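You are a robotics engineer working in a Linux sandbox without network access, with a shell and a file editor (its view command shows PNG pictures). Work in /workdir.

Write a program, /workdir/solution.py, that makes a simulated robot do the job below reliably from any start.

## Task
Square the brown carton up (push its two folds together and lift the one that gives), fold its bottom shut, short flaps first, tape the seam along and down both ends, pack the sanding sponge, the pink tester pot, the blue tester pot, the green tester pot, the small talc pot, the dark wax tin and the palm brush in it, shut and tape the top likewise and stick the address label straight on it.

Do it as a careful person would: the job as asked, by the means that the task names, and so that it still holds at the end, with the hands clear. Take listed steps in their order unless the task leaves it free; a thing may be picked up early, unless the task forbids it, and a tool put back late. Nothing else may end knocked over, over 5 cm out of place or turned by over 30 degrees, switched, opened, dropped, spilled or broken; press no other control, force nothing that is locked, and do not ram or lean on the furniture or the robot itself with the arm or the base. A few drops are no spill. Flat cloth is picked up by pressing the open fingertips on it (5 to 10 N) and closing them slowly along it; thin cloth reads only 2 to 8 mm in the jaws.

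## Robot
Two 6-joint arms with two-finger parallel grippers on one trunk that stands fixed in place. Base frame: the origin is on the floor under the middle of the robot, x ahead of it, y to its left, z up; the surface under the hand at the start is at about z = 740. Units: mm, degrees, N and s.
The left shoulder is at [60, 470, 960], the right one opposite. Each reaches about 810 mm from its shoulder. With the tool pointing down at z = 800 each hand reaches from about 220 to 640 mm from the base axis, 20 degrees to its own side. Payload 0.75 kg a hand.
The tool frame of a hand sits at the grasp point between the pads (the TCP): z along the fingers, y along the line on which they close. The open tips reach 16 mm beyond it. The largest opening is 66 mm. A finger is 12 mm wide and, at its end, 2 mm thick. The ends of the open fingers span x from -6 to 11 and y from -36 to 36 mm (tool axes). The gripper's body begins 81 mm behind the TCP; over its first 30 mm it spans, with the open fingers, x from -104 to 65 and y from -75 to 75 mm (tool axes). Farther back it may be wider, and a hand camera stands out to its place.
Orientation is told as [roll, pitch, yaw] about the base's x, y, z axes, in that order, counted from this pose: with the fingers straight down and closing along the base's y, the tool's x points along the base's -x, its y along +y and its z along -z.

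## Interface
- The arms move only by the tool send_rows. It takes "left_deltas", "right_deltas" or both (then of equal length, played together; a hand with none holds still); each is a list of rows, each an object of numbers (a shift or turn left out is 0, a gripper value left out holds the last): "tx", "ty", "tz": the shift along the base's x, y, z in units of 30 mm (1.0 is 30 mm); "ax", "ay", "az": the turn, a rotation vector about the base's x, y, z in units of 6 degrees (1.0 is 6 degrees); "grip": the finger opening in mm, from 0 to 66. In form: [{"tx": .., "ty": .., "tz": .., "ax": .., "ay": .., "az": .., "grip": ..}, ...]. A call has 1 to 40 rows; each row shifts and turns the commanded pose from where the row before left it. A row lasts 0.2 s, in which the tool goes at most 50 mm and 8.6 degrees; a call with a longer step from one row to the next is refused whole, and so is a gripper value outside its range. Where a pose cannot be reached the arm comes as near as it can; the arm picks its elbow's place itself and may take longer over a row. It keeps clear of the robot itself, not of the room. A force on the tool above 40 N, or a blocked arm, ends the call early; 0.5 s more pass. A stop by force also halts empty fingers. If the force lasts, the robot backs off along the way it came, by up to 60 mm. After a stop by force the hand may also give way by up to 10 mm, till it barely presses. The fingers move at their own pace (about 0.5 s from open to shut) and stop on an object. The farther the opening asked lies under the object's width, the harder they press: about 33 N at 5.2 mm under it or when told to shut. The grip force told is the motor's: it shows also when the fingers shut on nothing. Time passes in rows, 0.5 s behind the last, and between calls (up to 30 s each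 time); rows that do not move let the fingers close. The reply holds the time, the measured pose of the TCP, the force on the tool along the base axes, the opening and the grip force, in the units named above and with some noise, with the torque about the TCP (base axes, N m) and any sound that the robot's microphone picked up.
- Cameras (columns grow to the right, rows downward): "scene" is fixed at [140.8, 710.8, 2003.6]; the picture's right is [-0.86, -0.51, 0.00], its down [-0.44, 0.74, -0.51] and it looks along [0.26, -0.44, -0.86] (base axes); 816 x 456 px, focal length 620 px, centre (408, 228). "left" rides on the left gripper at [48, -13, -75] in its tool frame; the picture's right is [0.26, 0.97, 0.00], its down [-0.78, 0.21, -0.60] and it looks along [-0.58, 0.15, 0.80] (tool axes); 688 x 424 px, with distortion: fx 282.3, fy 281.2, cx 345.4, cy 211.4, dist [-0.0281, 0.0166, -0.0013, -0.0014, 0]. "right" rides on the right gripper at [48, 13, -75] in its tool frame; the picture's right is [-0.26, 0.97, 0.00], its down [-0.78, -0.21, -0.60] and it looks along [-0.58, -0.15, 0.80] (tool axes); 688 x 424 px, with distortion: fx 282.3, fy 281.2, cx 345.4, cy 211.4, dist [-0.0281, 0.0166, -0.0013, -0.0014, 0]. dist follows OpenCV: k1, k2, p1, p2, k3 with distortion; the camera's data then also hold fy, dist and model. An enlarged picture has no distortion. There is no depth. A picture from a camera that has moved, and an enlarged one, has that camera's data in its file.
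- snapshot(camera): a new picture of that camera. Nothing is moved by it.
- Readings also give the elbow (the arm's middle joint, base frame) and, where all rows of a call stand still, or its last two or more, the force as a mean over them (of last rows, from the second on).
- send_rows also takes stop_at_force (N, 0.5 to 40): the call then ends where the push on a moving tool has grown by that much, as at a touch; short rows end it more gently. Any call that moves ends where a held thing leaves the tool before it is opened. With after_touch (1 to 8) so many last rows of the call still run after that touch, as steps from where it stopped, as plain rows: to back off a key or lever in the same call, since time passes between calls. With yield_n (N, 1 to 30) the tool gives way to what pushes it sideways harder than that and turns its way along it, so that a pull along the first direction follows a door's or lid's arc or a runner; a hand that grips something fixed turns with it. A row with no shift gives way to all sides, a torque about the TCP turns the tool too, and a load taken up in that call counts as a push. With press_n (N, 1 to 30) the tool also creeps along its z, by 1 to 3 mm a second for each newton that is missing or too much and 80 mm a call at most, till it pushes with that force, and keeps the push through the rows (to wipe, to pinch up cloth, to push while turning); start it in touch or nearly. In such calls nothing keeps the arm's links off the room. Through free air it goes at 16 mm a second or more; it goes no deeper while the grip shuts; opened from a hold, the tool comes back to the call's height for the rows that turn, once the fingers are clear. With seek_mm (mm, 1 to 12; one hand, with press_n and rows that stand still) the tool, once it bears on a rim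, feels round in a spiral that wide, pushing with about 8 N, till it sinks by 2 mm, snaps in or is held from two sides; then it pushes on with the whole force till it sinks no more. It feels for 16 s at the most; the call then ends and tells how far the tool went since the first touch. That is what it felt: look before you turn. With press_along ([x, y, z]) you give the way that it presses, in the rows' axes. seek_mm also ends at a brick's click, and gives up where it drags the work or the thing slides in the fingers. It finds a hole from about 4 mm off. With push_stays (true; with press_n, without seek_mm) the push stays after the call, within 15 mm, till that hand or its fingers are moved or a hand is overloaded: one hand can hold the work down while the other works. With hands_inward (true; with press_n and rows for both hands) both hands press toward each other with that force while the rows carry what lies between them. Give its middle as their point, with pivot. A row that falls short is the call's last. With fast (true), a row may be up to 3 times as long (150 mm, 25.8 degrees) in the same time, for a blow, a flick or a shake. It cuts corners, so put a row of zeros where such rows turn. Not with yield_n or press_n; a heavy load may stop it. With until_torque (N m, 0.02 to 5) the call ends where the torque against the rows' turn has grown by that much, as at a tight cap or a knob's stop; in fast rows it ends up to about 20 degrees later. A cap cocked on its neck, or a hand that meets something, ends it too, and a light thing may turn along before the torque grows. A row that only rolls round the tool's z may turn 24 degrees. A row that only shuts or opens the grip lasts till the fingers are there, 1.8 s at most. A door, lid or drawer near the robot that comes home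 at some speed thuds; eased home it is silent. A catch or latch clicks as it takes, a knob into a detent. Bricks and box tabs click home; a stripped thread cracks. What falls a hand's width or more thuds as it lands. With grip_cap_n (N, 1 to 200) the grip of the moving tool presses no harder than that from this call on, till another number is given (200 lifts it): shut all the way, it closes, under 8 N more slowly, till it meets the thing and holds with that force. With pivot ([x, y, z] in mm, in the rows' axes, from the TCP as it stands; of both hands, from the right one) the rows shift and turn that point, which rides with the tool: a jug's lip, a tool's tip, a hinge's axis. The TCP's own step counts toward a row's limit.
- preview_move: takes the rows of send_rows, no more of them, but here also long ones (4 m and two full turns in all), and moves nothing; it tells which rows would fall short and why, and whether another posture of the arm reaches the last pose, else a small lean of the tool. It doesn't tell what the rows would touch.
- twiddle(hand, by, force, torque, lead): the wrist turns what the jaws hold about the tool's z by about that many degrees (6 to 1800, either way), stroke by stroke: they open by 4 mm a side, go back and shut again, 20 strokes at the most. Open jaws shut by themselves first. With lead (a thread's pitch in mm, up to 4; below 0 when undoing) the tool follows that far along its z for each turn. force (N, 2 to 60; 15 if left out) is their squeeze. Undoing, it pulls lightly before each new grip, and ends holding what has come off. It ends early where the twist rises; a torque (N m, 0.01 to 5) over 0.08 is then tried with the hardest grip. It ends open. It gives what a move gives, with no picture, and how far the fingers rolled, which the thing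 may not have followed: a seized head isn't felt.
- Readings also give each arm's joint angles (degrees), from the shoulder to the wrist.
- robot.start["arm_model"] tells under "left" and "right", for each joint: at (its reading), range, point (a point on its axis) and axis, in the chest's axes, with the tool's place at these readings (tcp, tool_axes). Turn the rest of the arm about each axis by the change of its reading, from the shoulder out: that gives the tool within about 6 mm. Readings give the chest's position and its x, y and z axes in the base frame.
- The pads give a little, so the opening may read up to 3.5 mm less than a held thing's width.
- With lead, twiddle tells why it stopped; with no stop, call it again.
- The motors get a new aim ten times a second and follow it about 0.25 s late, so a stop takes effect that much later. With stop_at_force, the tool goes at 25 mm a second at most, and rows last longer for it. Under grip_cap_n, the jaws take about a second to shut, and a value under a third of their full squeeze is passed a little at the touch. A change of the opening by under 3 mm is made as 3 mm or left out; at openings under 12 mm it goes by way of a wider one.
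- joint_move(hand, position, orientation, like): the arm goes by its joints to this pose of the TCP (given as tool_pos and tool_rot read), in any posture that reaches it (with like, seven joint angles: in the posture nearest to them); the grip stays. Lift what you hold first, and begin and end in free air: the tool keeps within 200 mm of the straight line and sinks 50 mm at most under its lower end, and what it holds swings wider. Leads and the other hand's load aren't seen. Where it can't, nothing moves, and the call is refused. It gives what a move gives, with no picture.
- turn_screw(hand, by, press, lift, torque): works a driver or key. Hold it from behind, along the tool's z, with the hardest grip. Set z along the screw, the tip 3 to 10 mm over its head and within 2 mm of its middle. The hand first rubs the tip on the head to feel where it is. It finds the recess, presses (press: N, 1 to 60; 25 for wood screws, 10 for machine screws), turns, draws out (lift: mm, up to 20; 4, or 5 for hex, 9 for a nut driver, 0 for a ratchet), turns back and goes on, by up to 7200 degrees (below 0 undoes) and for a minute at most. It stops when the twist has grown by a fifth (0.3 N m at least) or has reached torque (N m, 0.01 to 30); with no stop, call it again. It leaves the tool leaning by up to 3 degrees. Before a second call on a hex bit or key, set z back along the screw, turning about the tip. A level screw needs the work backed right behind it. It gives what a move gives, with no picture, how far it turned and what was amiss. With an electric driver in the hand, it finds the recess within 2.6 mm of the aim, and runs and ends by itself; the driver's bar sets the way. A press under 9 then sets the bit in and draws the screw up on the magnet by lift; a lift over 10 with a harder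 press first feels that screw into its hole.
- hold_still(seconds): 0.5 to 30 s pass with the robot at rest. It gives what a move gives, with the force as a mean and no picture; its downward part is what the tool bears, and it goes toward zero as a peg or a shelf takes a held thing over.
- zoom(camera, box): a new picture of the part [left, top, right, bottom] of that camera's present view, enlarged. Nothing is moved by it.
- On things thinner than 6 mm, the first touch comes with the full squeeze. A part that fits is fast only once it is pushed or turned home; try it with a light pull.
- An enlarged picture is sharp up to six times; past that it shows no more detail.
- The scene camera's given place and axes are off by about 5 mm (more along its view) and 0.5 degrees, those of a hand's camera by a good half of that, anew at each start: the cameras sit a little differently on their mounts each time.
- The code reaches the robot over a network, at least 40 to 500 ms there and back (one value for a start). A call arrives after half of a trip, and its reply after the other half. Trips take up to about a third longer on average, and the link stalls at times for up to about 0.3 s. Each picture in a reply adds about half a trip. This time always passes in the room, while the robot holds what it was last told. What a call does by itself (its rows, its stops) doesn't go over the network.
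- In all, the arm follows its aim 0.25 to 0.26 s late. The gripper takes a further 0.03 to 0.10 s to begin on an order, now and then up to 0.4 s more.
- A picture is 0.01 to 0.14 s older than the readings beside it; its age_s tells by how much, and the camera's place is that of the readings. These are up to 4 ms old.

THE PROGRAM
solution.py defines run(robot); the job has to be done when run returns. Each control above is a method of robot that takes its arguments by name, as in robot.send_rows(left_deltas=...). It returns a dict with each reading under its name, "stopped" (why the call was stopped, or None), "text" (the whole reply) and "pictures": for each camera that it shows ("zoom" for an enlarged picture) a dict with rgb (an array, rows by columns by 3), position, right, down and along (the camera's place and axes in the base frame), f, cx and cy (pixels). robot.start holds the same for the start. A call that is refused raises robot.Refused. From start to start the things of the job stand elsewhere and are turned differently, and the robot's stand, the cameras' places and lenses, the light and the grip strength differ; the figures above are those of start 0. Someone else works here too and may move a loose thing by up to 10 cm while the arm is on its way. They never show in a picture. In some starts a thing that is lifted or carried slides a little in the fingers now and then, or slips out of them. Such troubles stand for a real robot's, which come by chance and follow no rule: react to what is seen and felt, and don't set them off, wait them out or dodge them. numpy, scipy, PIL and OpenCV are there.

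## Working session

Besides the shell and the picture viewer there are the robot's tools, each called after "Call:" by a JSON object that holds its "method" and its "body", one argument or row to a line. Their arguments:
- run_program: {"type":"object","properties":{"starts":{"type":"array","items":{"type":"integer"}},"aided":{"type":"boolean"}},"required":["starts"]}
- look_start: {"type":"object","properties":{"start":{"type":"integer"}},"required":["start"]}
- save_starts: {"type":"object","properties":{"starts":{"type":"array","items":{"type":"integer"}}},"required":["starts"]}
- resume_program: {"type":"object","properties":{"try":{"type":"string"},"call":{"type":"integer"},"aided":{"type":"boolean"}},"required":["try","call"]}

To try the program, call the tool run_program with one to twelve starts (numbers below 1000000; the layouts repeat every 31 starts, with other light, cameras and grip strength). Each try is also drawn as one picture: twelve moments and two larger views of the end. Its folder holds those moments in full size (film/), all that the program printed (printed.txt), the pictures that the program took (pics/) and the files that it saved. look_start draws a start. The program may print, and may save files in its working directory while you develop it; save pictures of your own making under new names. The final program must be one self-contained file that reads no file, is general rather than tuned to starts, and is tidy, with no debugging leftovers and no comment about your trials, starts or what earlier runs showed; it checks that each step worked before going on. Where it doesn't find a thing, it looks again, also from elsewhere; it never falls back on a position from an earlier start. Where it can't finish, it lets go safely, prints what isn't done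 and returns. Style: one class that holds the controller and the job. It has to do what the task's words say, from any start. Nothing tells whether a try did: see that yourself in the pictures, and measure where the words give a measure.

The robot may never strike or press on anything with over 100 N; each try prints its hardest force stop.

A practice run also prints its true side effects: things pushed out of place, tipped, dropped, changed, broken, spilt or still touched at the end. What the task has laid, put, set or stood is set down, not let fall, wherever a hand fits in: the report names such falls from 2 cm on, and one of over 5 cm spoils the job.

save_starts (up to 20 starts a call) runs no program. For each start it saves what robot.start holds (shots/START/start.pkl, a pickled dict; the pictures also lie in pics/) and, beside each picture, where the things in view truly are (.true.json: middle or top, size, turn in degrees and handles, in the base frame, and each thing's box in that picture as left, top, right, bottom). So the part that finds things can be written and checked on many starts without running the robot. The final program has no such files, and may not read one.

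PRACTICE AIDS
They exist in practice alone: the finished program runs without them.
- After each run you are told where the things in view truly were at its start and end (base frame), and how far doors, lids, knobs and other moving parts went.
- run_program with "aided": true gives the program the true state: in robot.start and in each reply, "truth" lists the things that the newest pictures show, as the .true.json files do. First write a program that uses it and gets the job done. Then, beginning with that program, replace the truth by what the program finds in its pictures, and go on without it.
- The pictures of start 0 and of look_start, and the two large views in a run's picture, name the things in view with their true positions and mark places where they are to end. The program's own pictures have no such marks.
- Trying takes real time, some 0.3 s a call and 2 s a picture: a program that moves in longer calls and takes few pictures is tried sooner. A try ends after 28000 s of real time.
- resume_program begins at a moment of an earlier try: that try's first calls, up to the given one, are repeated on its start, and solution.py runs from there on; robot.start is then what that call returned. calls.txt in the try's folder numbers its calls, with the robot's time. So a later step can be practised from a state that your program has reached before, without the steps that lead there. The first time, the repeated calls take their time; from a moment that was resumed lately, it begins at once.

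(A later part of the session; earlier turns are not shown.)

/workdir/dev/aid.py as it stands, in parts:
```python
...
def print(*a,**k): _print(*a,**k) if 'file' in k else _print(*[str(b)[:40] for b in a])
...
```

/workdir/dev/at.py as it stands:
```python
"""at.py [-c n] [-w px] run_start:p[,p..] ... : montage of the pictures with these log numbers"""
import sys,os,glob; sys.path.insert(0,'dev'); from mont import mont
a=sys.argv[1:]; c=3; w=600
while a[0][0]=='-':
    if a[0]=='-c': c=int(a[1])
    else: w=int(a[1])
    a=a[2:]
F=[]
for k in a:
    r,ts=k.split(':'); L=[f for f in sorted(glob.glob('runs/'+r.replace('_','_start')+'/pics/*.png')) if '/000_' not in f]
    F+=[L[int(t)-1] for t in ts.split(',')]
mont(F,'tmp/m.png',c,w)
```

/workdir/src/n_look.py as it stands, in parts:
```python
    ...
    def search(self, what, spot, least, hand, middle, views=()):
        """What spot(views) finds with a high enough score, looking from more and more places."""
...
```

```bash
cd /workdir; python3 dev/at.py -c 3 -w 520 084_18:68,82,91; cat src/b_poses.py | sed -n 1,153p
```

```text
# The carton: half its length and width, its flaps, and the height of its rim bottom up and upright.
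HALF_LENGTH, HALF_WIDTH, HALF_HEIGHT, FLAP = 120.0, 85.0, 55.5, 85.0
LYING, INVERTED, UPRIGHT = TABLE, 936.5, 854.5
CORNER = np.array([HALF_LENGTH + 3, HALF_WIDTH + 3])

# Balls that cover a hand (x, y, z from the fingertip, radius), and the robot's deck as a block.
HAND_BALLS = np.array([(0, -33, -6, 6), (0, 33, -6, 6), (0, -38, -40, 13), (0, 38, -40, 13), (0, -40, -75, 20), (0, 40, -75, 20),
                       (0, -55, -112, 22), (0, 55, -112, 22), (0, 0, -115, 28), (52, 0, -100, 24), (-72, 0, -138, 32),
                       (0, 0, -165, 45), (0, 0, -216, 45)], float)
DECK = (np.array([-135.0, 0.0, 593.0]), np.eye(3), np.array([300.0, 800.0, 300.0]))


def arm_balls(hand, q, carried=()):
    """Centres and radii of balls that cover forearm, hand and what it carries."""
    tip, tool, elbow, wrist, _ = chain(hand, q)
    balls = np.vstack([HAND_BALLS, *carried])
    forearm = [wrist + (elbow - wrist) * share for share in (0.2, 0.4, 0.6, 0.8, 1.0)]
    return np.vstack([tip + balls[:, :3] @ tool.T, forearm]), np.concatenate([balls[:, 3], [40.0] * 5])


def block_distance(points, block):
    centre, frame, half = block
    beyond = np.abs((points - centre) @ frame) - half
    return np.linalg.norm(np.maximum(beyond, 0), axis=1) + np.minimum(beyond.max(axis=1), 0)


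def level_axes(yaw):
    return heading(yaw), heading(yaw + 90)


def tilted(along, across, lean_along, lean_across, camera):
    """Axes of a hand whose jaws close across, with its body leant along and across by so many degrees."""
    upright = axes(leaning(-along, lean_along), camera * along)
    return turn(np.cross(EZ, across) * lean_across) @ upright


def reaching(hand, tip, lean):
    """Axes of a hand whose body leans toward its shoulder, with its camera toward the robot."""
    return axes(leaning(unit(at_height(tip - SHOULDER[hand], 0)), lean), -EX)


def stand_grip(centre, yaw, tipped, tilt=32.0, splay=0.0, back=0.0, depth=36.0):
    """Both hands on the short flaps that face the robot, the lying carton being tipped up so far."""
    u, v = level_axes(yaw)
    body = turn(-u * tipped)
    fingers = leaning(v, 90 - tilt)
    poses = {}
    for hand in HANDS:
        flap = about_z(SIDE[hand] * splay)
        tip = SIDE[hand] * 122 * u - 52 * v + 5 * EZ + flap @ (-(FLAP - depth) * v - fingers * back)
        poses[hand] = (centre + body @ tip, body @ flap @ axes(fingers, -EZ))
    return poses


def short_flap_grip(rim, yaw, hand, fold, lean, radius=50.0):
    """A hand that holds the short flap on its side from above, folded inward so far."""
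    u, v = level_axes(yaw)
    flap = turn(-v * SIDE[hand] * fold)
    hinge = rim + SIDE[hand] * HALF_LENGTH * u - 3.5 * EZ
    return hinge + flap @ (EZ * radius + SIDE[hand] * 2 * u), flap @ axes(leaning(-v, lean), -v)


def on_flap(hinge, inward, fold, radius, off=5.0):
    """The point so far off the outer face of a flap."""
    c, s = cos_sin(fold)
    return hinge + inward * (radius * s - off * c) + EZ * (radius * c + off * s)


def flap_force(inward, fold, radius):
    """The push that folds a long flap so far."""
    c, s = cos_sin(fold)
    return (inward * c - EZ * s) * (100 + 7.5 * fold) / radius


def by_finger(point, frame, outward, opening=66.0):
    """The pose at which the fingertip that lies toward outward is at the point."""
    across = frame[:, 1] * np.sign(frame[:, 1] @ outward)
    return point - across * opening / 2, frame


def corner_pinch(middle, turned, roll, tilt, force=0.0, off=0.0):
    """Both hands with two opposite corners between their open fingers, on a line through the middle that is turned so far."""
    line = heading(turned)
    poses = {}
    for hand in HANDS:
        inward = -SIDE[hand] * line
        frame = turn(np.cross(EZ, inward) * tilt) @ turn(line * roll) @ axes(inward, EZ)
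        poses[hand] = (middle - inward * (norm(CORNER) - 22 + off), frame, inward * force)
    return poses


def gun_axes(travel, lean):
    """The tape gun on its roller, with its handle leant so far toward where it travels."""
    c, s = cos_sin(lean)
    return np.column_stack([-EZ * c - travel * s, -travel * c + EZ * s, np.cross(EZ, travel)])


# The tape gun's frame lies in its roller: x away from the handle, y toward the roll, z up as it lies.
GUN_HOLD = (np.array([-176.0, 33.0, -28.0]), axes(np.array([np.sin(0.7), 0, -np.cos(0.7)]), EX))
GUN_SLIDE = (np.array([-195.0, 33.0, -20.0]), axes(leaning(EX, 8), EX))
GUN_NEAREST = 546.0
GUN_WEIGHT = (4.0, np.array([-120.0, 50.0, 0.0]))
GUN_BALLS = np.array([(0, 0, 0, 28), (-50, 25, 0, 35), (-107, 60, 0, 62), (-220, 33, 0, 18), (-285, 33, 0, 18)], float)
GUN_ROLL, GUN_HANDLE = np.array([-107.5, 60.0, 0.0]), np.array([-230.4, 32.0, -4.0])
ROLLER, ROLLER_HEIGHT = 12.5, 771.0


def gun_balls(hold):
    """Balls that cover the gun, as seen from the fingertips that hold it."""
    return np.column_stack([(GUN_BALLS[:, :3] - hold[0]) @ hold[1], GUN_BALLS[:, 3]])


def viewing(hand, eye, target, side):
    """The pose at which a hand's camera, on the given side of the hand, sees the target above the fingers."""
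    sight = np.array([-0.30, -0.07 * SIDE[hand], 1.0])
    frame = axes(target - eye, side) @ axes(sight, EX).T
    return eye - frame @ np.array([48.0, 13.0 * SIDE[hand], -75.0 - TIP]), frame


# The goods: width and the height of the widest rim, colour, and how each goes in.
# The tall ones stay in the middle, clear of the short flaps' arcs.
# place and entry are (u, v); camera is the hand camera's bearing from u; the hand leans toward it and tilts toward the middle.
Good = namedtuple("Good", "width height hue strength banded place entry camera lean tilt")
GOODS = {"sanding sponge": Good(50.0, 25.0, None, 0, True, (87, -34), (66, -32), 90, 12, 27),
         "pink tester pot": Good(44.0, 44.0, 22, 0.2, True, (20, -55), (20, -38), 180, 15, 20),
         "blue tester pot": Good(44.0, 44.0, -127, 0.2, True, (20, 55), (20, 38), 180, 15, 20),
         "green tester pot": Good(44.0, 44.0, 111, 0.11, True, (20, 0), (-26, 0), 180, 12, 0),
         "small talc pot": Good(52.0, 44.0, -14, 0.09, True, (-21, -30), (-30, -30), 180, 6, 12),
         "dark wax tin": Good(54.0, 26.0, 45, 0.3, True, (85, 50), (80, 44), 0, -29, 24),
         "palm brush": Good(38.0, 35.0, 59, 0.35, False, (-19, 31), (-32, 31), 180, 6, 12)}
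FLOOR, BITE, SPONGE_OFFSET = 747.0, 19.0, 24.0
LABEL_HALF, LABEL_HEIGHT = 57.0, 815.0


def label_grip(nip, yaw, pitch, slant):
    """The right hand with one finger over and one under a label that points along yaw and so far down; it comes in at a slant."""
    return nip, axes(leaning(heading(yaw), 90 - pitch), heading(yaw - 90)) @ about_y(slant)


def dab(tip, force=0.0):
    """The left hand's shut fingertips pressing down on a point."""
    return {"left": (tip, reaching("left", tip, 42), -force * EZ)}


def upright_block(middle, yaw, half_length, half_width, top):
    return at_height(middle, TABLE), about_z(yaw), np.array([half_length, half_width, top - TABLE])


def block_round(solids, frame):
    corners = np.vstack(solids) @ frame
    return frame @ (corners.min(axis=0) + corners.max(axis=0)) / 2, frame, np.ptp(corners, axis=0) / 2
```

View /workdir/tmp/m.png

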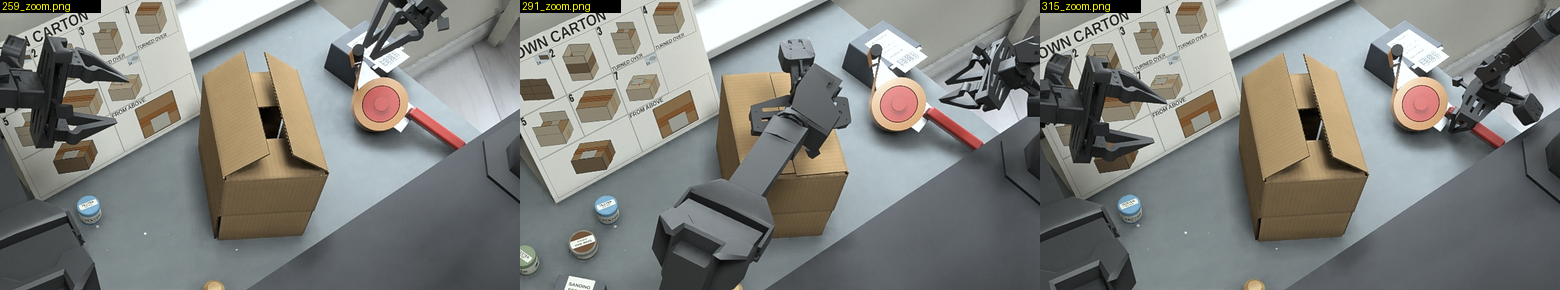

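```bash
cd /workdir; for s in 1 5 8 10 15 16; do echo "--- $s"; grep -E 'roller|heard: .*snap|taped|gauge |taping' runs/084_start$s/log.txt | grep -E 'gauge |press|-95| 50 r|past|below|down|snap|taping' | cut -c1-100 | sed -e 's/\.\]/]/g; s/\. / /g; s/  */ /g; s/\[ /[/g; s/roller//; s/.rip., //g' | awk '{printf "%s | ", $0} /taped/{print ""}' ; done
```

```text
--- 1
 293 taping spot 380 -30 -30 31.73 |  359 gauge [0 0 0 0 0 0] [0 0 0] |  367 press  [82 12 -54] err [-38 12 -2] F [7 13 3] |  379 50  [44 -5 -21] err [-6 -10 -34] F [4 15 3] |  397 -95  [-111 -5 -17] err [-16 -9 -29] F [7 -10 -3] |  400 past  [-139 0 13] err [0 0 0] F [7 -9 -2] |  408 below  [-88 1 -8] err [25 1 2] F [-10 13 -0] |  414 down  [-73 -1 -53] err [30 -1 3] F [-8 11 -2] |  497 gauge [-0.1 1.3 5.9 -0.6 -0.3 0 ] [0 0.4 0.1] |  503 press  [134 -0 -57] err [-1 -0 -5] F [15 14 -1] |  516 50  [51 0 6] err [1 -4 -6] F [5 11 9] |  534 -95  [-97 -2 7] err [-2 -5 -6] F [5 -6 2] |  539 past  [-140 1 14] err [-0 1 1] F [-2 2 -2] |  546 below  [-130 1 -15] err [1 1 -5] F [-15 14 -4] |  550 down  [-130 2 -56] err [2 2 -4] F [-14 13 -5] |  550 ~ heard: snap |  585 taped True ['snap' | 
1014 taping spot 430 -80 -35 25.63 | 1092 gauge [2.3 0.7 6.3 -1 0.1 0.4] [0 0.4 0.2] | 1099 press  [131 1 -54] err [1 1 -2] F [15 12 -5] | 1110 50  [54 -3 4] err [4 -7 -8] F [5 8 8] | 1128 -95  [-93 -4 4] err [2 -8 -8] F [6 -9 2] | 1132 past  [-139 1 13] err [0 1 0] F [7 -8 -3] | 1137 below  [-134 1 -12] err [2 1 -2] F [-11 7 -6] | 1142 down  [-134 0 -56] err [1 0 -4] F [-13 10 -8] | 1142 ~ heard: snap | 1178 taped True ['snap' | 
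--- 5
 314 taping spot 370 -10 -30 21.44 |  374 gauge [-1.1 -1.7 3.8 -1.8 -6.8 0.7] [0.1 0.3 0.3] |  382 press  [115 2 -59] err [-5 2 -7] F [13 17 -1] |  393 50  [50 2 8] err [0 -2 -5] F [4 11 12] |  410 -95  [-105 -2 -1] err [-10 -5 -14] F [8 -13 -4] |  414 past  [-140 0 13] err [-1 0 1] F [12 -16 -9] |  422 below  [-120 3 -18] err [1 3 -8] F [-20 19 -3] |  426 down  [-118 3 -58] err [3 3 -6] F [-17 17 -4] |  426 ~ heard: snap |  460 taped True ['snap'] | 
 873 taping spot 440 20 -30 15.74 |  936 gauge [0 -1.6 0.6 -1.1 -8.3 0.6] [0.2 0.3 0.2] |  942 press  [117 1 -61] err [-4 1 -9] F [18 22 -3] |  954 50  [54 -0 6] err [4 -5 -7] F [5 14 10] |  971 -95  [-101 -4 3] err [-6 -7 -10] F [9 -16 -2] |  976 past  [-141 -2 11] err [-2 -2 -1] F [8 -16 -5] |  984 below  [-120 1 -20] err [1 1 -10] F [-18 22 -7] |  986 ~ heard: snap, rip |  988 down  [-118 2 -59] err [3 2 -7] F [-16 19 -8] |  988 ~ heard: snap | 1021 taped True ['snap' | 
--- 8
 338 taping spot 400 0 -30 12.53 |  408 gauge [0.2 0.1 5.5 0 -2 1 ] [0 0.4 0 ] |  416 press  [131 -0 -59] err [0 -0 -7] F [16 18 -1] |  429 50  [53 0 7] err [3 -4 -5] F [4 12 11] |  447 -95  [-99 -2 6] err [-4 -6 -7] F [7 -11 -2] |  453 past  [-139 -2 13] err [1 -2 0] F [11 -15 -9] |  459 below  [-133 2 -15] err [3 2 -5] F [-15 15 -5] |  465 down  [-131 4 -58] err [1 4 -6] F [-17 15 -5] |  465 ~ heard: snap |  502 taped True ['snap' | 
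--- 10
 329 taping spot 380 -30 -30 31.73 |  392 gauge [-1.4 -0.2 1.9 -1.9 -6.1 0.9] [0.2 0.3 0.3] |  399 press  [117 1 -59] err [-2 1 -7] F [12 15 -0] |  411 50  [56 1 9] err [6 -4 -3] F [3 9 11] |  429 -95  [-101 -3 4] err [-6 -7 -10] F [3 -3 2] |  434 past  [-138 -0 11] err [2 -0 -2] F [-5 6 -0] |  440 below  [-129 4 -16] err [2 4 -6] F [-18 16 -4] |  446 down  [-116 3 -55] err [7 3 -4] F [-16 14 -5] |  446 ~ heard: snap |  481 taped True ['snap'] | 
 542 gauge [-3.8 -1.4 -2.7 -0.6 -5.5 0.2] [0.1 0.3 0.2] |  548 press  [121 1 -59] err [-0 1 -7] F [12 16 -0] |  560 50  [53 3 11] err [3 -2 -2] F [3 9 13] |  577 -95  [-101 -1 5] err [-6 -5 -10] F [10 -12 -3] |  582 past  [-140 1 16] err [-1 1 1] F [3 -4 -3] |  590 below  [-125 2 -15] err [2 2 -8] F [-21 19 -4] |  596 down  [-115 2 -58] err [2 2 -8] F [-18 17 -4] |  609 ~ heard: snap |  631 taped False ['snap'] | 
 693 gauge [-5.2 -1.5 0.2 -2.2 -5.8 0.7] [0 0.3 0.2] |  700 press  [120 1 -60] err [-3 1 -8] F [12 17 -1] |  712 50  [53 2 10] err [3 -3 -3] F [3 10 11] |  729 -95  [-103 -2 3] err [-8 -6 -11] F [6 -10 -2] |  734 past  [-138 -1 10] err [2 -1 -4] F [-10 13 -1] |  742 below  [-119 1 -17] err [3 1 -9] F [-21 20 -4] |  748 down  [-113 2 -57] err [3 2 -7] F [-16 13 -5] |  748 ~ heard: snap |  791 taped True ['snap'] | 
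1221 taping spot 450 -40 -30 28.62 | 1285 gauge [-2.2 -0.2 2 -0.4 -5.9 0.6] [0 0.2 0.3] | 1292 press  [118 1 -61] err [-2 1 -9] F [14 15 -5] | 1304 50  [56 1 8] err [6 -4 -5] F [4 8 6] | 1322 -95  [-101 -4 3] err [-6 -7 -10] F [5 -10 1] | 1326 past  [-139 1 11] err [1 1 -2] F [-0 -0 -2] | 1333 below  [-128 1 -18] err [3 1 -8] F [-15 14 -8] | 1338 ~ heard: snap, rip | 1339 down  [-117 1 -60] err [6 1 -8] F [-12 13 -8] | 1339 ~ heard: snap | 1375 taped True ['snap', 'rip' | 
--- 15
 334 taping spot 370 -20 -30 25.28 |  404 gauge [0.7 1.1 3.2 -1 -8.1 0.2] [0.2 0.2 0.2] |  413 press  [117 -0 -58] err [-3 -0 -6] F [13 15 -1] |  426 50  [55 2 9] err [5 -3 -4] F [4 11 11] |  445 -95  [-102 -3 0] err [-7 -7 -12] F [4 -8 -2] |  450 past  [-141 -0 9] err [-1 -0 -3] F [1 -2 -3] |  462 below  [-118 4 -13] err [1 4 -3] F [-18 18 -3] |  468 down  [-116 5 -55] err [3 5 -2] F [-16 16 -5] |  468 ~ heard: snap |  506 taped True ['rip', | 
1010 taping spot 440 10 -30 19.47 | 1086 gauge [-0.2 1.4 2.5 -0.4 -8.4 -0.2] [0 0.3 0.2] | 1094 press  [116 2 -62] err [-3 2 -10] F [16 21 -3] | 1109 50  [53 -2 5] err [3 -7 -7] F [6 13 10] | 1127 -95  [-101 -5 1] err [-6 -9 -12] F [9 -14 -1] | 1132 past  [-140 -0 13] err [-1 -0 1] F [10 -16 -6] | 1139 ~ heard: snap, rip | 1142 below  [-119 1 -24] err [-1 1 -14] F [-18 20 -7] | 1144 ~ heard: snap, rip | 1147 down  [-116 1 -63] err [2 1 -11] F [-12 10 -8] | 1147 ~ heard: snap | 1186 taped False ['snap', 'rip | 
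1249 gauge [0.2 1 4.1 -0.6 -9.5 -0.3] [0 0.3 0.4] | 1258 press  [108 4 -62] err [-11 4 -10] F [14 23 -2] | 1273 50  [49 -3 6] err [-1 -8 -7] F [5 14 10] | 1291 -95  [-100 -5 4] err [-5 -8 -9] F [7 -15 -1] | 1296 past  [-139 0 13] err [1 0 1] F [10 -18 -7] | 1304 below  [-81 -0 -10] err [31 -0 -0] F [-11 19 -1] | 1312 down  [-56 9 -23] err [46 9 41] F [-8 12 9] | 1327 ~ heard: snap | 1352 taped False ['rip' | 
1415 gauge [-3.7 2.4 1.9 -1.2 -9.1 -0 ] [0 0.2 0.3] | 1426 press  [115 1 -61] err [-5 1 -9] F [15 22 -2] | --- 16
 398 taping spot 380 -30 -30 31.73 |  469 gauge [-2.5 -1.6 3.9 -1.3 -6.8 1 ] [0.2 0.3 0.3] |  480 press  [115 1 -57] err [-4 1 -5] F [12 15 -1] |  495 50  [56 -0 11] err [6 -5 -2] F [4 9 13] |  514 -95  [-104 -4 -1] err [-9 -7 -16] F [7 -10 -3] |  518 past  [-139 1 17] err [0 1 3] F [10 -12 -8] |  528 below  [-120 4 -10] err [2 4 -2] F [-16 15 -3] |  535 down  [-114 4 -53] err [1 4 -3] F [-15 13 -5] |  535 ~ heard: snap |  572 taped True ['snap' | 
1058 taping spot 450 -50 -30 32.33 | 1131 gauge [-2.9 0.1 1.4 -1.1 -8.4 -0.4] [0.1 0.2 0.3] | 1143 press  [116 3 -52] err [-4 3 -0] F [11 9 -7] | 1155 50  [54 0 7] err [4 -4 -5] F [6 10 8] | 1174 -95  [-102 -4 3] err [-7 -7 -9] F [5 -10 -0] | 1178 past  [-138 1 14] err [1 1 2] F [5 -7 -3] | 1184 ~ heard: snap, rip | 1187 below  [-120 2 -17] err [2 2 -7] F [-13 14 -7] | 1189 ~ heard: snap, rip | 1192 ~ heard: snap | 1193 down  [-113 2 -58] err [1 2 -6] F [-13 11 -8] | 1233 taped False ['snap', 'snap', 'sn | 
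1299 gauge [-5.5 0.3 0.6 0.2 -5.9 -1 ] [0 0.2 0.2] | 1311 press  [115 5 -52] err [-5 5 -0] F [15 17 -4] | 1324 50  [52 -1 8] err [2 -6 -5] F [4 10 9] | 1343 -95  [-100 -4 3] err [-5 -7 -9] F [6 -10 -0] | 1347 past  [-139 -0 13] err [0 -0 1] F [8 -12 -4] | 1357 below  [-113 1 -17] err [2 1 -7] F [-15 14 -7] | 1359 ~ heard: snap, rip, snap | 1364 down  [-111 2 -55] err [1 2 -3] F [-14 14 -6] | 1402 taped True ['snap', 'rip' | 
```

```bash
cd /workdir; for s in 2 14 15 16 10; do grep -E '>> trouble' runs/084_start$s/log.txt | cut -c1-40 | tr '\n' ' '; echo; done; cat dev/at.py; grep -n "def tape_seen" -A22 src/*.py; sed -n 1,3p runs/084_start14/trace.txt | cut -c1-300
```

```text
 574  >> trouble p72 [330. -95. 881.] ya  744  >> trouble p92 [330. -95. 881.] ya  910  >> trouble p112 [331. -93. 881.] y 
 496  >> trouble p61 [364. -18. 881.] ya  657  >> trouble p78 [370.  -7. 881.] ya  822  >> trouble p95 [373.   4. 881.] ya 1319  >> trouble p148 [367.  17. 798.] y 1404  >> trouble p164 [368.  17. 798.] y 
1193  >> trouble p129 [441.   5. 797.] y 1358  >> trouble p146 [431.  18. 797.] y 
 124  >> trouble p26 [461. -53. 742.] ya 1240  >> trouble p134 [452. -50. 797.] y 
 487  >> trouble p71 [377. -28. 881.] ya  637  >> trouble p91 [380. -18. 881.] ya 1439  >> trouble p181 [485. -14. 797.] y 
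"""at.py [-c n] [-w px] run_start:p[,p..] ... : montage of the pictures with these log numbers"""
import sys,os,glob; sys.path.insert(0,'dev'); from mont import mont
a=sys.argv[1:]; c=3; w=600
while a[0][0]=='-':
    if a[0]=='-c': c=int(a[1])
    else: w=int(a[1])
    a=a[2:]
F=[]
for k in a:
    r,ts=k.split(':'); L=[f for f in sorted(glob.glob('runs/'+r.replace('_','_start')+'/pics/*.png')) if '/000_' not in f]
    F+=[L[int(t)-1] for t in ts.split(',')]
mont(F,'tmp/m.png',c,w)
src/d_find.py:162:def tape_seen(views, carton):
src/d_find.py-163-    """How much more orange than the card beside it the seam is, and the middle of either end; nan for what no view shows."""
src/d_find.py-164-    top, (u, v) = carton.rim + 3.5 * EZ, level_axes(carton.yaw)
src/d_find.py-165-    faces = [(EZ, top + np.outer(np.linspace(-110, 110, 12), u))]
src/d_find.py-166-    faces += [(end * u, top + end * CORNER[0] * u - np.outer(np.linspace(14, 36, 6), EZ)) for end in (-1, 1)]
src/d_find.py-167-    found = []
src/d_find.py-168-    for normal, points in faces:
src/d_find.py-169-        gains = []
src/d_find.py-170-        for view in views:
src/d_find.py-171-            strip, *beside = (brownness(sample(view.rgb, project(view, points + aside * v))) for aside in (0, -55, 55))
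src/d_find.py-172-            shown = np.minimum(strip, np.max(beside, axis=0)) > 0.08
src/d_find.py-173-            if unit(view.eye - points[0]) @ normal > 0.2 and shown.mean() > 0.6:
src/d_find.py-174-                gains.append(np.median((strip - np.max(beside, axis=0))[shown]))
src/d_find.py-175-        found.append(max(gains, default=np.nan))
src/d_find.py-176-    return np.array(found)
1 6 park/swing:974 n26 | r [278 -619 1093] e[-2 1 3] F[5 -4 5] g66 
2 10 tour/swing:974 n15 | l [383 104 1026] e[-1 -1 -3] F[-5 6 -2] g66 | r [401 -407 951] e[-1 0 1] F[0 -2 4] g66 
5 18 tour/swing:974 n29 | l [288 252 1038] e[0 2 1] F[3 -5 2] g66 | r [453 -388 1036] e[0 -1 0] F[-9 -1 -5] g66 
```

```bash
cd /workdir; python3 dev/at.py -c 3 -w 660 084_14:61,78,95 084_15:129,146 084_16:134 084_10:71,91 084_2:72; grep -n "tape" runs/084_start14/trace.txt | sed -n 1,36p | cut -c1-170
```

```text
103:158 385 tape/swing:974 n23 | r [486 -125 1137] e[-5 -2 -2] F[-9 -6 -10] g22 
104:159 387 seal/tape:1681 n4 | r [518 -74 1076] e[-5 -2 -3] F[-10 -7 -6] g22 
105:160 388 tape/settle:894 n1 | r [524 -71 1079] e[0 1 0] F[-10 -7 -8] g22 
106:164 391 seal/tape:1684 n4 | r [522 -74 1072] e[2 -2 0] F[-12 -9 -10] g22 
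107:165 392 tape/settle:894 n1 | r [521 -72 1072] e[1 0 0] F[-11 -8 -8] g22 
108:166 394 seal/tape:1686 n7 | r [503 -56 1070] e[-9 13 -1] F[6 0 -3] g22 
109:167 396 tape/bear:911 n5 | r [494 -52 1064] e[-6 9 -7] F[18 10 -0] g23 
110:168 398 seal/tape:1690 n4 | r [492 -53 1084] e[-8 9 -3] F[-3 -8 -12] g23 
111:169 402 seal/tape:1692 n18 | r [485 -50 1144] e[2 2 -6] F[14 12 4] g22 
112:170 404 tape/settle:894 n1 | r [483 -52 1149] e[0 0 -1] F[18 13 5] g22 
113:171 406 seal/tape:1696 n8 | r [481 -49 1136] e[-1 -0 -0] F[7 5 3] g22 
114:172 409 seal/tape:1698 n13 | r [423 -16 1136] e[1 -1 -1] F[8 9 14] g22 
115:173 412 seal/tape:1702 n7 | l [321  3 939] e[-0 0 -0] F[3 -7 1] g28 
116:174 413 seal/tape:1703 n2 | l [319  0 961] e[-2 -2 -3] F[1 -3 -5] g28 
117:175 415 seal/tape:1704 n6 | l [373 41 959] e[-1 -2 -1] F[8 -6 0] g0 
118:176 420 seal/tape:1705 n20 | l [399 27 938] e[-3 -2 -2] F[-3 4 28] g0 
119:177 428 seal/tape:1706 n36 | r [182 107 1085] e[-11  2 -15] F[2 -15 -6] g23 
120:178 432 seal/tape:1708 n13 | r [146 124 1102] e[-2 -1 6] F[4 -20 -10] g22 
121:179 432 tape/settle:894 n1 | r [146 125 1098] e[-2 0 1] F[4 -19 -9] g22 
122:180 434 tape/settle:894 n1 | r [149 124 1097] e[1 -1 1] F[2 -10 -5] g22 
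123:181 437 seal/tape:1711 n13 | r [129 134 1047] e[1 -1 -4] F[5 -19 -6] g22 
124:182 438 tape/settle:894 n1 | r [128 135 1049] e[0 0 -2] F[3 -10 -7] g22 
125:183 440 seal/tape:1713 n5 | r [144 133 1047] e[13 0 -4] F[-4 14 -6] g23 
126:184 442 tape/bear:911 n4 | r [146 130 1047] e[5 2 -3] F[-9 26 -3] g23 
127:185 443 tape/bear:911 n2 | r [147 129 1047] e[2 2 -3] F[-9 26 -3] g24 
128:186 445 seal/tape:1716 n5 | r [151 126 1029] e[3 2 -3] F[-9 24 -4] g24 
129:187 446 seal/tape:1718 n5 | r [164 121 1021] e[8 1 -2] F[-6 21 -5] g24 
130:188 448 seal/tape:1720 n2 | r [164 121 1021] e[8 1 -2] F[-6 20 -5] g24 
131:189 449 tape/bear:911 n3 | r [164 120 1022] e[2 3 -1] F[-9 23 -4] g24 
132:190 454 seal/tape:1723 n18 | r [215  90 1071] e[-3 3 5] F[-3 8 -2] g24 
133:191 456 seal/tape:1724 n10 | r [148 125 1066] e[-1 1 2] F[3 -18 -9] g23 
134:192 459 seal/tape:1725 n10 | r [184 106 1169] e[2 0 3] F[0 -15 -12] g23 
135:193 461 seal/tape:1728 n6 | l [398 26 939] e[-3 -3 -1] F[-2 1 4] g0 
136:194 463 seal/tape:1729 n7 | l [399 147 1030] e[-2 -2 -0] F[7 -5 0] g0 
137:195 467 seal/tape:1730 n12 | r [297 -20 1190] e[2 1 2] F[4 13 5] g23 
164:236 547 tape/swing:974 n23 | r [491 -115 1137] e[-4 -1 -2] F[-7 -4 -7] g22 
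```

View /workdir/tmp/m.png

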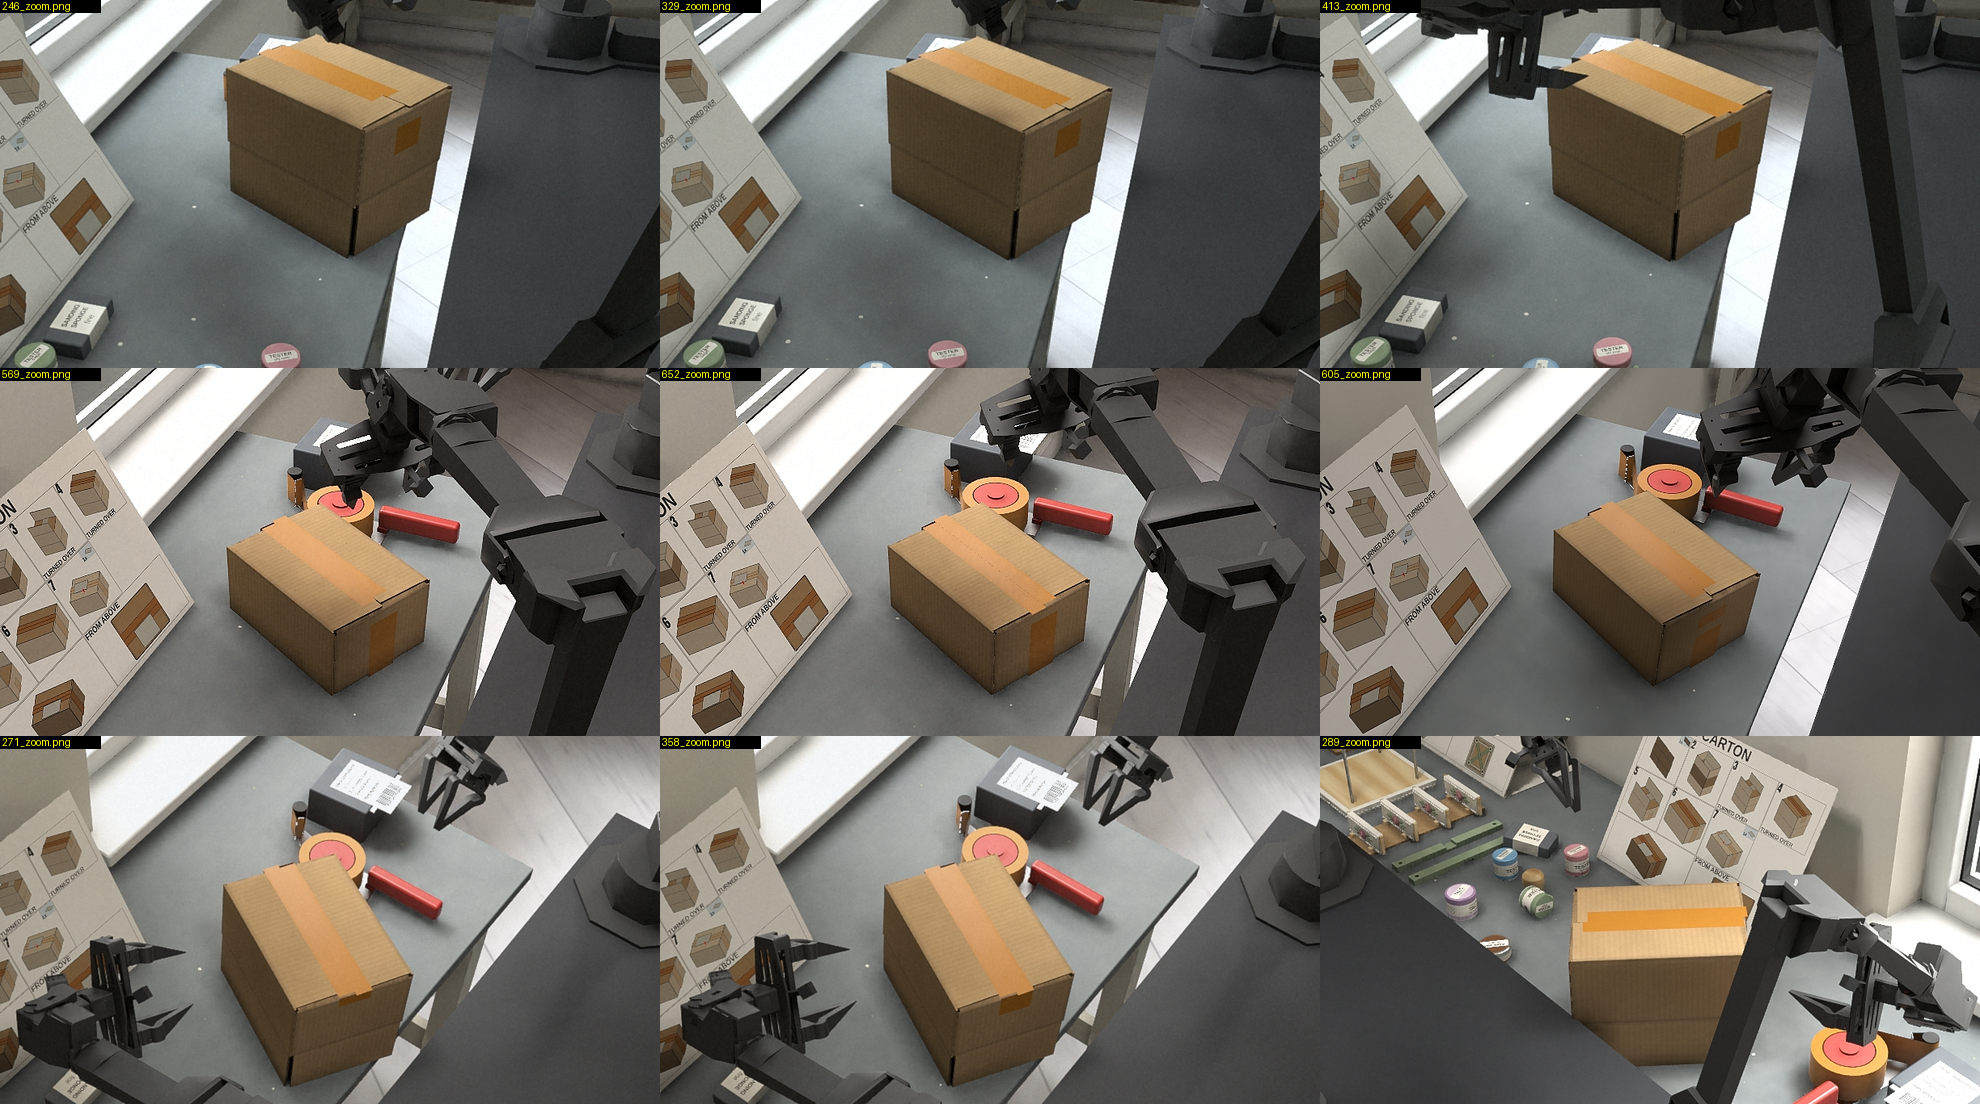

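```bash
cd /workdir; cat > tmp/tp.py <<'E'
import sys,re,glob
for r in sys.argv[1:]:
  for d in sorted(glob.glob(f'runs/{r}_start*'),key=lambda s:int(s.split('start')[1])):
    cur=None
    for l in open(d+'/log.txt'):
        n=lambda s:[float(x) for x in re.findall(r'-?\d+\.?\d*',s)]
        if ' gauge ' in l: cur={'g':n(l.split('gauge')[1].split(']')[0]),'s':'','last':'g'}
        elif cur is not None:
            m=re.search(r' (\S+) roller \[(.*?)\]',l)
            if m: cur[m[1]]=n(m[2]); cur['last']=m[1]
            elif 'heard' in l and 'snap' in l: cur['s']+=' '+cur['last']+':'+''.join(w[0] for w in l.split('heard:')[1].split())
            elif ' taped ' in l: cur['ok']=l.split()[2]
            elif 'tape seen' in l:
                f=lambda k:'%4d,%3d'%(cur[k][0],cur[k][2]) if k in cur else '-'
                print(d[5:].replace('start',''),cur['ok'][0],' '.join('%4.1f'%x for x in cur['g']),'|',*[f(k) for k in('press','50','-95','past','below','down')],cur['s'],l.split('seen')[1].strip()); cur=None
E
python3 tmp/tp.py 083 084; head -c 600 runs/084_start14/calls.txt; ls runs/084_start14 | head -20 | tr '\n' ' '
```

```text
083_0 T -3.0 -0.3  6.4 -0.9 -9.9  0.4 |  131,-58   52,  9 -102,  6 -138, 14 -128,-14 -119,-65  down:s [0.2 0.2 nan]
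083_0 F -7.1 -0.1  8.2 -0.6 -11.0  0.2 |  125,-60   55, 14 -102, 11 -140, 19 -133,-10 -128,-60  below:rsr down:s [0.2 0.1 nan]
083_0 F -0.6 -0.1  4.2 -0.9 -9.0  0.2 |  130,-62   51,  8  -99,  8 -137,  9 -129,-17 -126,-67  gauged:rsr press:srr below:rsr down:s [0.2 0.1 nan]
083_0 F -5.8 -0.3  3.5 -0.4 -3.6 -0.6 |  129,-50   49,  7  -99,  6 -137, 13 -125,-17 -114,-67  below:rsr down:s [0.2 0.1 nan]
083_3 T  0.5 -0.4  2.4  0.2 -2.8 -1.0 |  138,-50   50,  6  -97,  7 -140, 14 -128,-13 -124,-62  down:s [0.2 nan nan]
083_3 F -2.6  0.1  2.7  0.7 -3.1 -0.9 |  134,-51   54,  4  -96,  6 -139, 13 -129,-15 -123,-66  below:rsr down:s [0.2 nan nan]
083_3 F -1.9 -1.1  3.7  0.5 -8.5 -1.6 |  134,-61   50,  4  -98,  9 -138, 15 -127,-16 -121,-65  below:rsr down:s [0.2 nan nan]
083_3 F -0.4  0.3  2.6  0.5 -2.3 -1.1 |  136,-51   50,  4  -96,  7 -140,  9 -130,-18 -124,-68  below:rsr down:s [0.2 nan nan]
083_4 T -5.7  0.3  1.9 -1.8 -2.7  0.6 |  122,-55   54,  8 -103,  0 -139,  8 -133, -3 -120,-67  down:s [0.2 0.1 nan]
083_4 F -4.0  1.4  1.1 -0.8 -1.1  0.8 |  125,-53   53,  5 -100,  0 -137, 12 -131, -8 -122,-74  below:sr down:s [0.2 0.1 nan]
083_4 F -2.9  1.7  3.2 -1.7 -3.4 -0.9 |  130,-57   51,  4  -98,  3 -138, 11 -132, -9 -129,-66  below:rsr down:s [0.2 0.1 nan]
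083_4 F -4.7  1.9  2.2 -1.5 -2.0 -0.8 |  132,-56   53,  3  -98,  2 -140, 13 -130,-10 -124,-68  below:rsr down:s [0.2 0.1 nan]
083_6 T -2.4  1.1  5.5 -1.0 -4.6  0.2 |  128,-54   55,  7  -96, -1 -138, 10 -129,-15 -125,-64  down:s [0.2 nan 0.1]
083_6 F -3.3  1.2  4.1 -1.3 -1.2  0.2 |  130,-51   54,  4  -98,  3 -139, 12 -133,-16 -129,-67  below:rsr down:s [0.2 nan 0.1]
083_6 F -3.2  0.7  5.0 -1.5 -2.7 -0.0 |  131,-51   49,  4  -96,  3 -141, 12 -131,-17 -129,-68  below:rsr down:s [0.2 nan 0.2]
083_6 F -3.1  1.0  5.1 -1.2 -2.7  0.2 |  128,-48   51,  5  -98,  2 -139, 14 -133,-17 -131,-65  below:rsr down:s [0.2 nan nan]
083_9 T -3.8 -0.9  7.6 -1.1 -0.9  0.4 |  123,-50   55,  9  -98,  5 -141, 13 -135,-12 -125,-66  down:s [0.2 0.2 nan]
083_11 T -3.4  0.1  5.4 -0.5 -1.5 -0.6 |  127,-51   54,  9  -97,  8 -139, 15 -129,-12 -120,-63  down:s [0.2 0.2 nan]
083_11 F -9.0  0.7  2.5  0.1 -1.5 -0.5 |  121,-51   52,  7 -100,  4 -139, 13 -116,-19 -113,-69  below:rsr down:s [0.2 0.1 nan]
083_11 F -1.9  0.6  5.4  0.2 -1.7 -0.4 |  134,-53   50,  6  -98,  7 -140, 14 -127,-18 -123,-68  below:rsr down:s [0.2 0.1 nan]
083_11 F -2.8  1.4  5.6 -0.3 -1.4 -0.7 |  129,-50   53,  6  -96,  7 -140, 12 -128,-18 -119,-68  below:rsr down:s [0.2 0.1 nan]
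083_13 T -4.0  0.4  2.2 -1.2 -0.6 -1.1 |  133,-48   54,  6  -95,  7 -140, 14 -126,-14 -119,-65  down:s [0.2 0.1 nan]
083_19 T  1.7 -2.4  0.4  1.8 -4.9  1.0 |  123,-49   55, 11  -98,  7 -140, 15 -137,-15 -131,-66  down:s [0.2 nan nan]
083_19 F  0.7 -3.2  1.2  1.2 -3.7  1.3 |  130,-52   55,  9  -97,  6 -139, 11 -137,-16 -130,-66  below:rsr down:s [0.2 nan nan]
083_19 F  0.7 -2.8  1.6  1.6 -4.0  0.4 |  134,-54   50,  7  -98,  6 -139,  8 -134,-17 -130,-67  below:rsr down:s [0.2 nan nan]
084_1 F  0.0  0.0  0.0  0.0  0.0  0.0 |   82,-54   44,-21 -111,-17 -139, 13  -88, -8  -73,-53  [ 0.  0. nan]
084_1 T -0.1  1.3  5.9 -0.6 -0.3  0.0 |  134,-57   51,  6  -97,  7 -140, 14 -130,-15 -130,-56  down:s [0.2 0.2 nan]
084_1 T  2.3  0.7  6.3 -1.0  0.1  0.4 |  131,-54   54,  4  -93,  4 -139, 13 -134,-12 -134,-56  down:s [0.2 0.1 nan]
084_2 F -3.5  2.0  6.6 -1.0 -8.6  0.1 |  114,-55   53,  8  -99, -4 -140, 12 -115,-14 -111,-57  past:sr down:s [0.2 nan 0.1]
084_2 F -8.5  1.5  3.9 -1.8 -3.5  0.9 |  115,-52   56, 10 -104, -8 -140, 14 -115,-13 -108,-54  -95:s [0.2 nan 0.1]
084_2 F -4.0  1.9  4.1 -2.5 -7.1  0.5 |  114,-53   53,  9 -101, -2 -142, 12 -114,-15 -110,-56  past:sr down:s [0.2 nan 0.1]
084_2 T -2.4  1.7  5.0 -1.7 -7.7  0.3 |  116,-53   51,  9 -101,  0 -141, 14 -116,-14 -112,-55  down:s [0.2 nan 0.1]
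084_5 T -1.1 -1.7  3.8 -1.8 -6.8  0.7 |  115,-59   50,  8 -105, -1 -140, 13 -120,-18 -118,-58  down:s [0.2 0.2 nan]
084_5 T  0.0 -1.6  0.6 -1.1 -8.3  0.6 |  117,-61   54,  6 -101,  3 -141, 11 -120,-20 -118,-59  below:sr down:s [0.2 0.1 nan]
084_7 F  0.0  0.0  0.0  0.0  0.0  0.0 |   79,-58   43,-21 -109,-15 -139, 10  -89, -7  -73,-54  [-0.  0. nan]
084_7 F -4.0  0.4  4.5 -0.9 -7.7 -0.2 |  115,-59   73, 15  -95, 18 -139, 20 -113, -6 -110,-46  50:s [ 0.2 -0.   nan]
084_7 F -9.8 -2.0 -3.6 -0.1 -7.0  0.5 |   76,-45   66,-17 -102,  9 -138, 17  -89, -4  -64,-41  50:srs down:s [ 0.2 -0.   nan]
084_8 T  0.2  0.1  5.5  0.0 -2.0  1.0 |  131,-59   53,  7  -99,  6 -139, 13 -133,-15 -131,-58  down:s [0.2 nan nan]
084_10 T -1.4 -0.2  1.9 -1.9 -6.1  0.9 |  117,-59   56,  9 -101,  4 -138, 11 -129,-16 -116,-55  down:s [0.2 0.  nan]
084_10 F -3.8 -1.4 -2.7 -0.6 -5.5  0.2 |  121,-59   53, 11 -101,  5 -140, 16 -125,-15 -115,-58  off:s [0.2 0.2 nan]
084_10 T -5.2 -1.5  0.2 -2.2 -5.8  0.7 |  120,-60   53, 10 -103,  3 -138, 10 -119,-17 -113,-57  down:s [0.2 0.2 nan]
084_10 T -2.2 -0.2  2.0 -0.4 -5.9  0.6 |  118,-61   56,  8 -101,  3 -139, 11 -128,-18 -117,-60  below:sr down:s [0.2 0.1 nan]
084_14 F -5.6 -1.7  2.2  1.8 -9.7  0.6 |  113,-59   55, 12 -108, -1 -138, 16 -120,-11 -113,-50  past:sr below:s [0.2 0.2 nan]
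084_14 F -3.4 -1.5  6.5  0.9 -9.0  0.7 |  113,-59   55, 12 -104,  0 -139, 16 -120,-14 -114,-55  past:sr down:s [0.2 0.2 nan]
084_14 F -3.3 -1.9  6.8  0.6 -9.0  0.6 |  113,-59   55, 11 -104,  2 -138, 19  -92, 15  -70,-12  past:s off:s [0.2 0.2 nan]
084_14 T -2.9 -2.0  5.3  1.5 -9.7  0.6 |  113,-59   54, 12 -104,  4 -136, 16  -84,  8  -70,-42  below:s [0.2 0.1 nan]
084_15 T  0.7  1.1  3.2 -1.0 -8.1  0.2 |  117,-58   55,  9 -102,  0 -141,  9 -118,-13 -116,-55  down:s [0.2 0.2 nan]
084_15 F -0.2  1.4  2.5 -0.4 -8.4 -0.2 |  116,-62   53,  5 -101,  1 -140, 13 -119,-24 -116,-63  past:sr below:sr down:s [0.2 0.1 nan]
084_15 F  0.2  1.0  4.1 -0.6 -9.5 -0.3 |  108,-62   49,  6 -100,  4 -139, 13  -81,-10  -56,-23  off:s [0.2 0.1 nan]
084_16 T -2.5 -1.6  3.9 -1.3 -6.8  1.0 |  115,-57   56, 11 -104, -1 -139, 17 -120,-10 -114,-53  down:s [0.2 0.2 nan]
084_16 F -2.9  0.1  1.4 -1.1 -8.4 -0.4 |  116,-52   54,  7 -102,  3 -138, 14 -120,-17 -113,-58  past:sr below:sr below:s [0.2 0.  nan]
084_16 T -5.5  0.3  0.6  0.2 -5.9 -1.0 |  115,-52   52,  8 -100,  3 -139, 13 -113,-17 -111,-55  below:srs [0.2 0.1 nan]
084_18 F  0.0  0.0  0.0  0.0  0.0  0.0 |   78,-51   42,-19 -111,-16 -140, 12  -89, -5  -75,-54  [ 0. -0. nan]
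1 6.5 s send_rows
2 10.5 s send_rows
3 10.9 s snapshot
4 11.4 s snapshot
5 18.2 s send_rows
6 18.5 s snapshot
7 19.0 s snapshot
8 23.4 s send_rows
9 23.7 s snapshot
10 24.1 s snapshot
11 29.4 s send_rows
12 29.7 s snapshot
13 30.2 s snapshot
14 39.0 s send_rows
15 39.4 s snapshot
16 44.1 s send_rows
17 44.5 s snapshot
18 49.5 s send_rows
19 53.1 s send_rows
20 53.4 s snapshot
21 54.0 s snapshot
22 58.2 s send_rows
23 58.6 s snapshot
24 59.1 s snapshot
25 64.9 s send_rows
26 65.2 s snapshot
27 65.7 s snapshot
28 69.8 s send_rows
29 70.1 s snapshot
30 70.6 s snapshot
31 77.0 s send_rows
32 77.3 cal.pkl calls.txt film film.png log.txt pics printed.txt solution.py state_1.pkl state_10.pkl state_11.pkl state_1p.pkl state_2.pkl state_3.pkl state_4.pkl state_4g.pkl state_5.pkl state_6.pkl state_7.pkl state_8.pkl 
```

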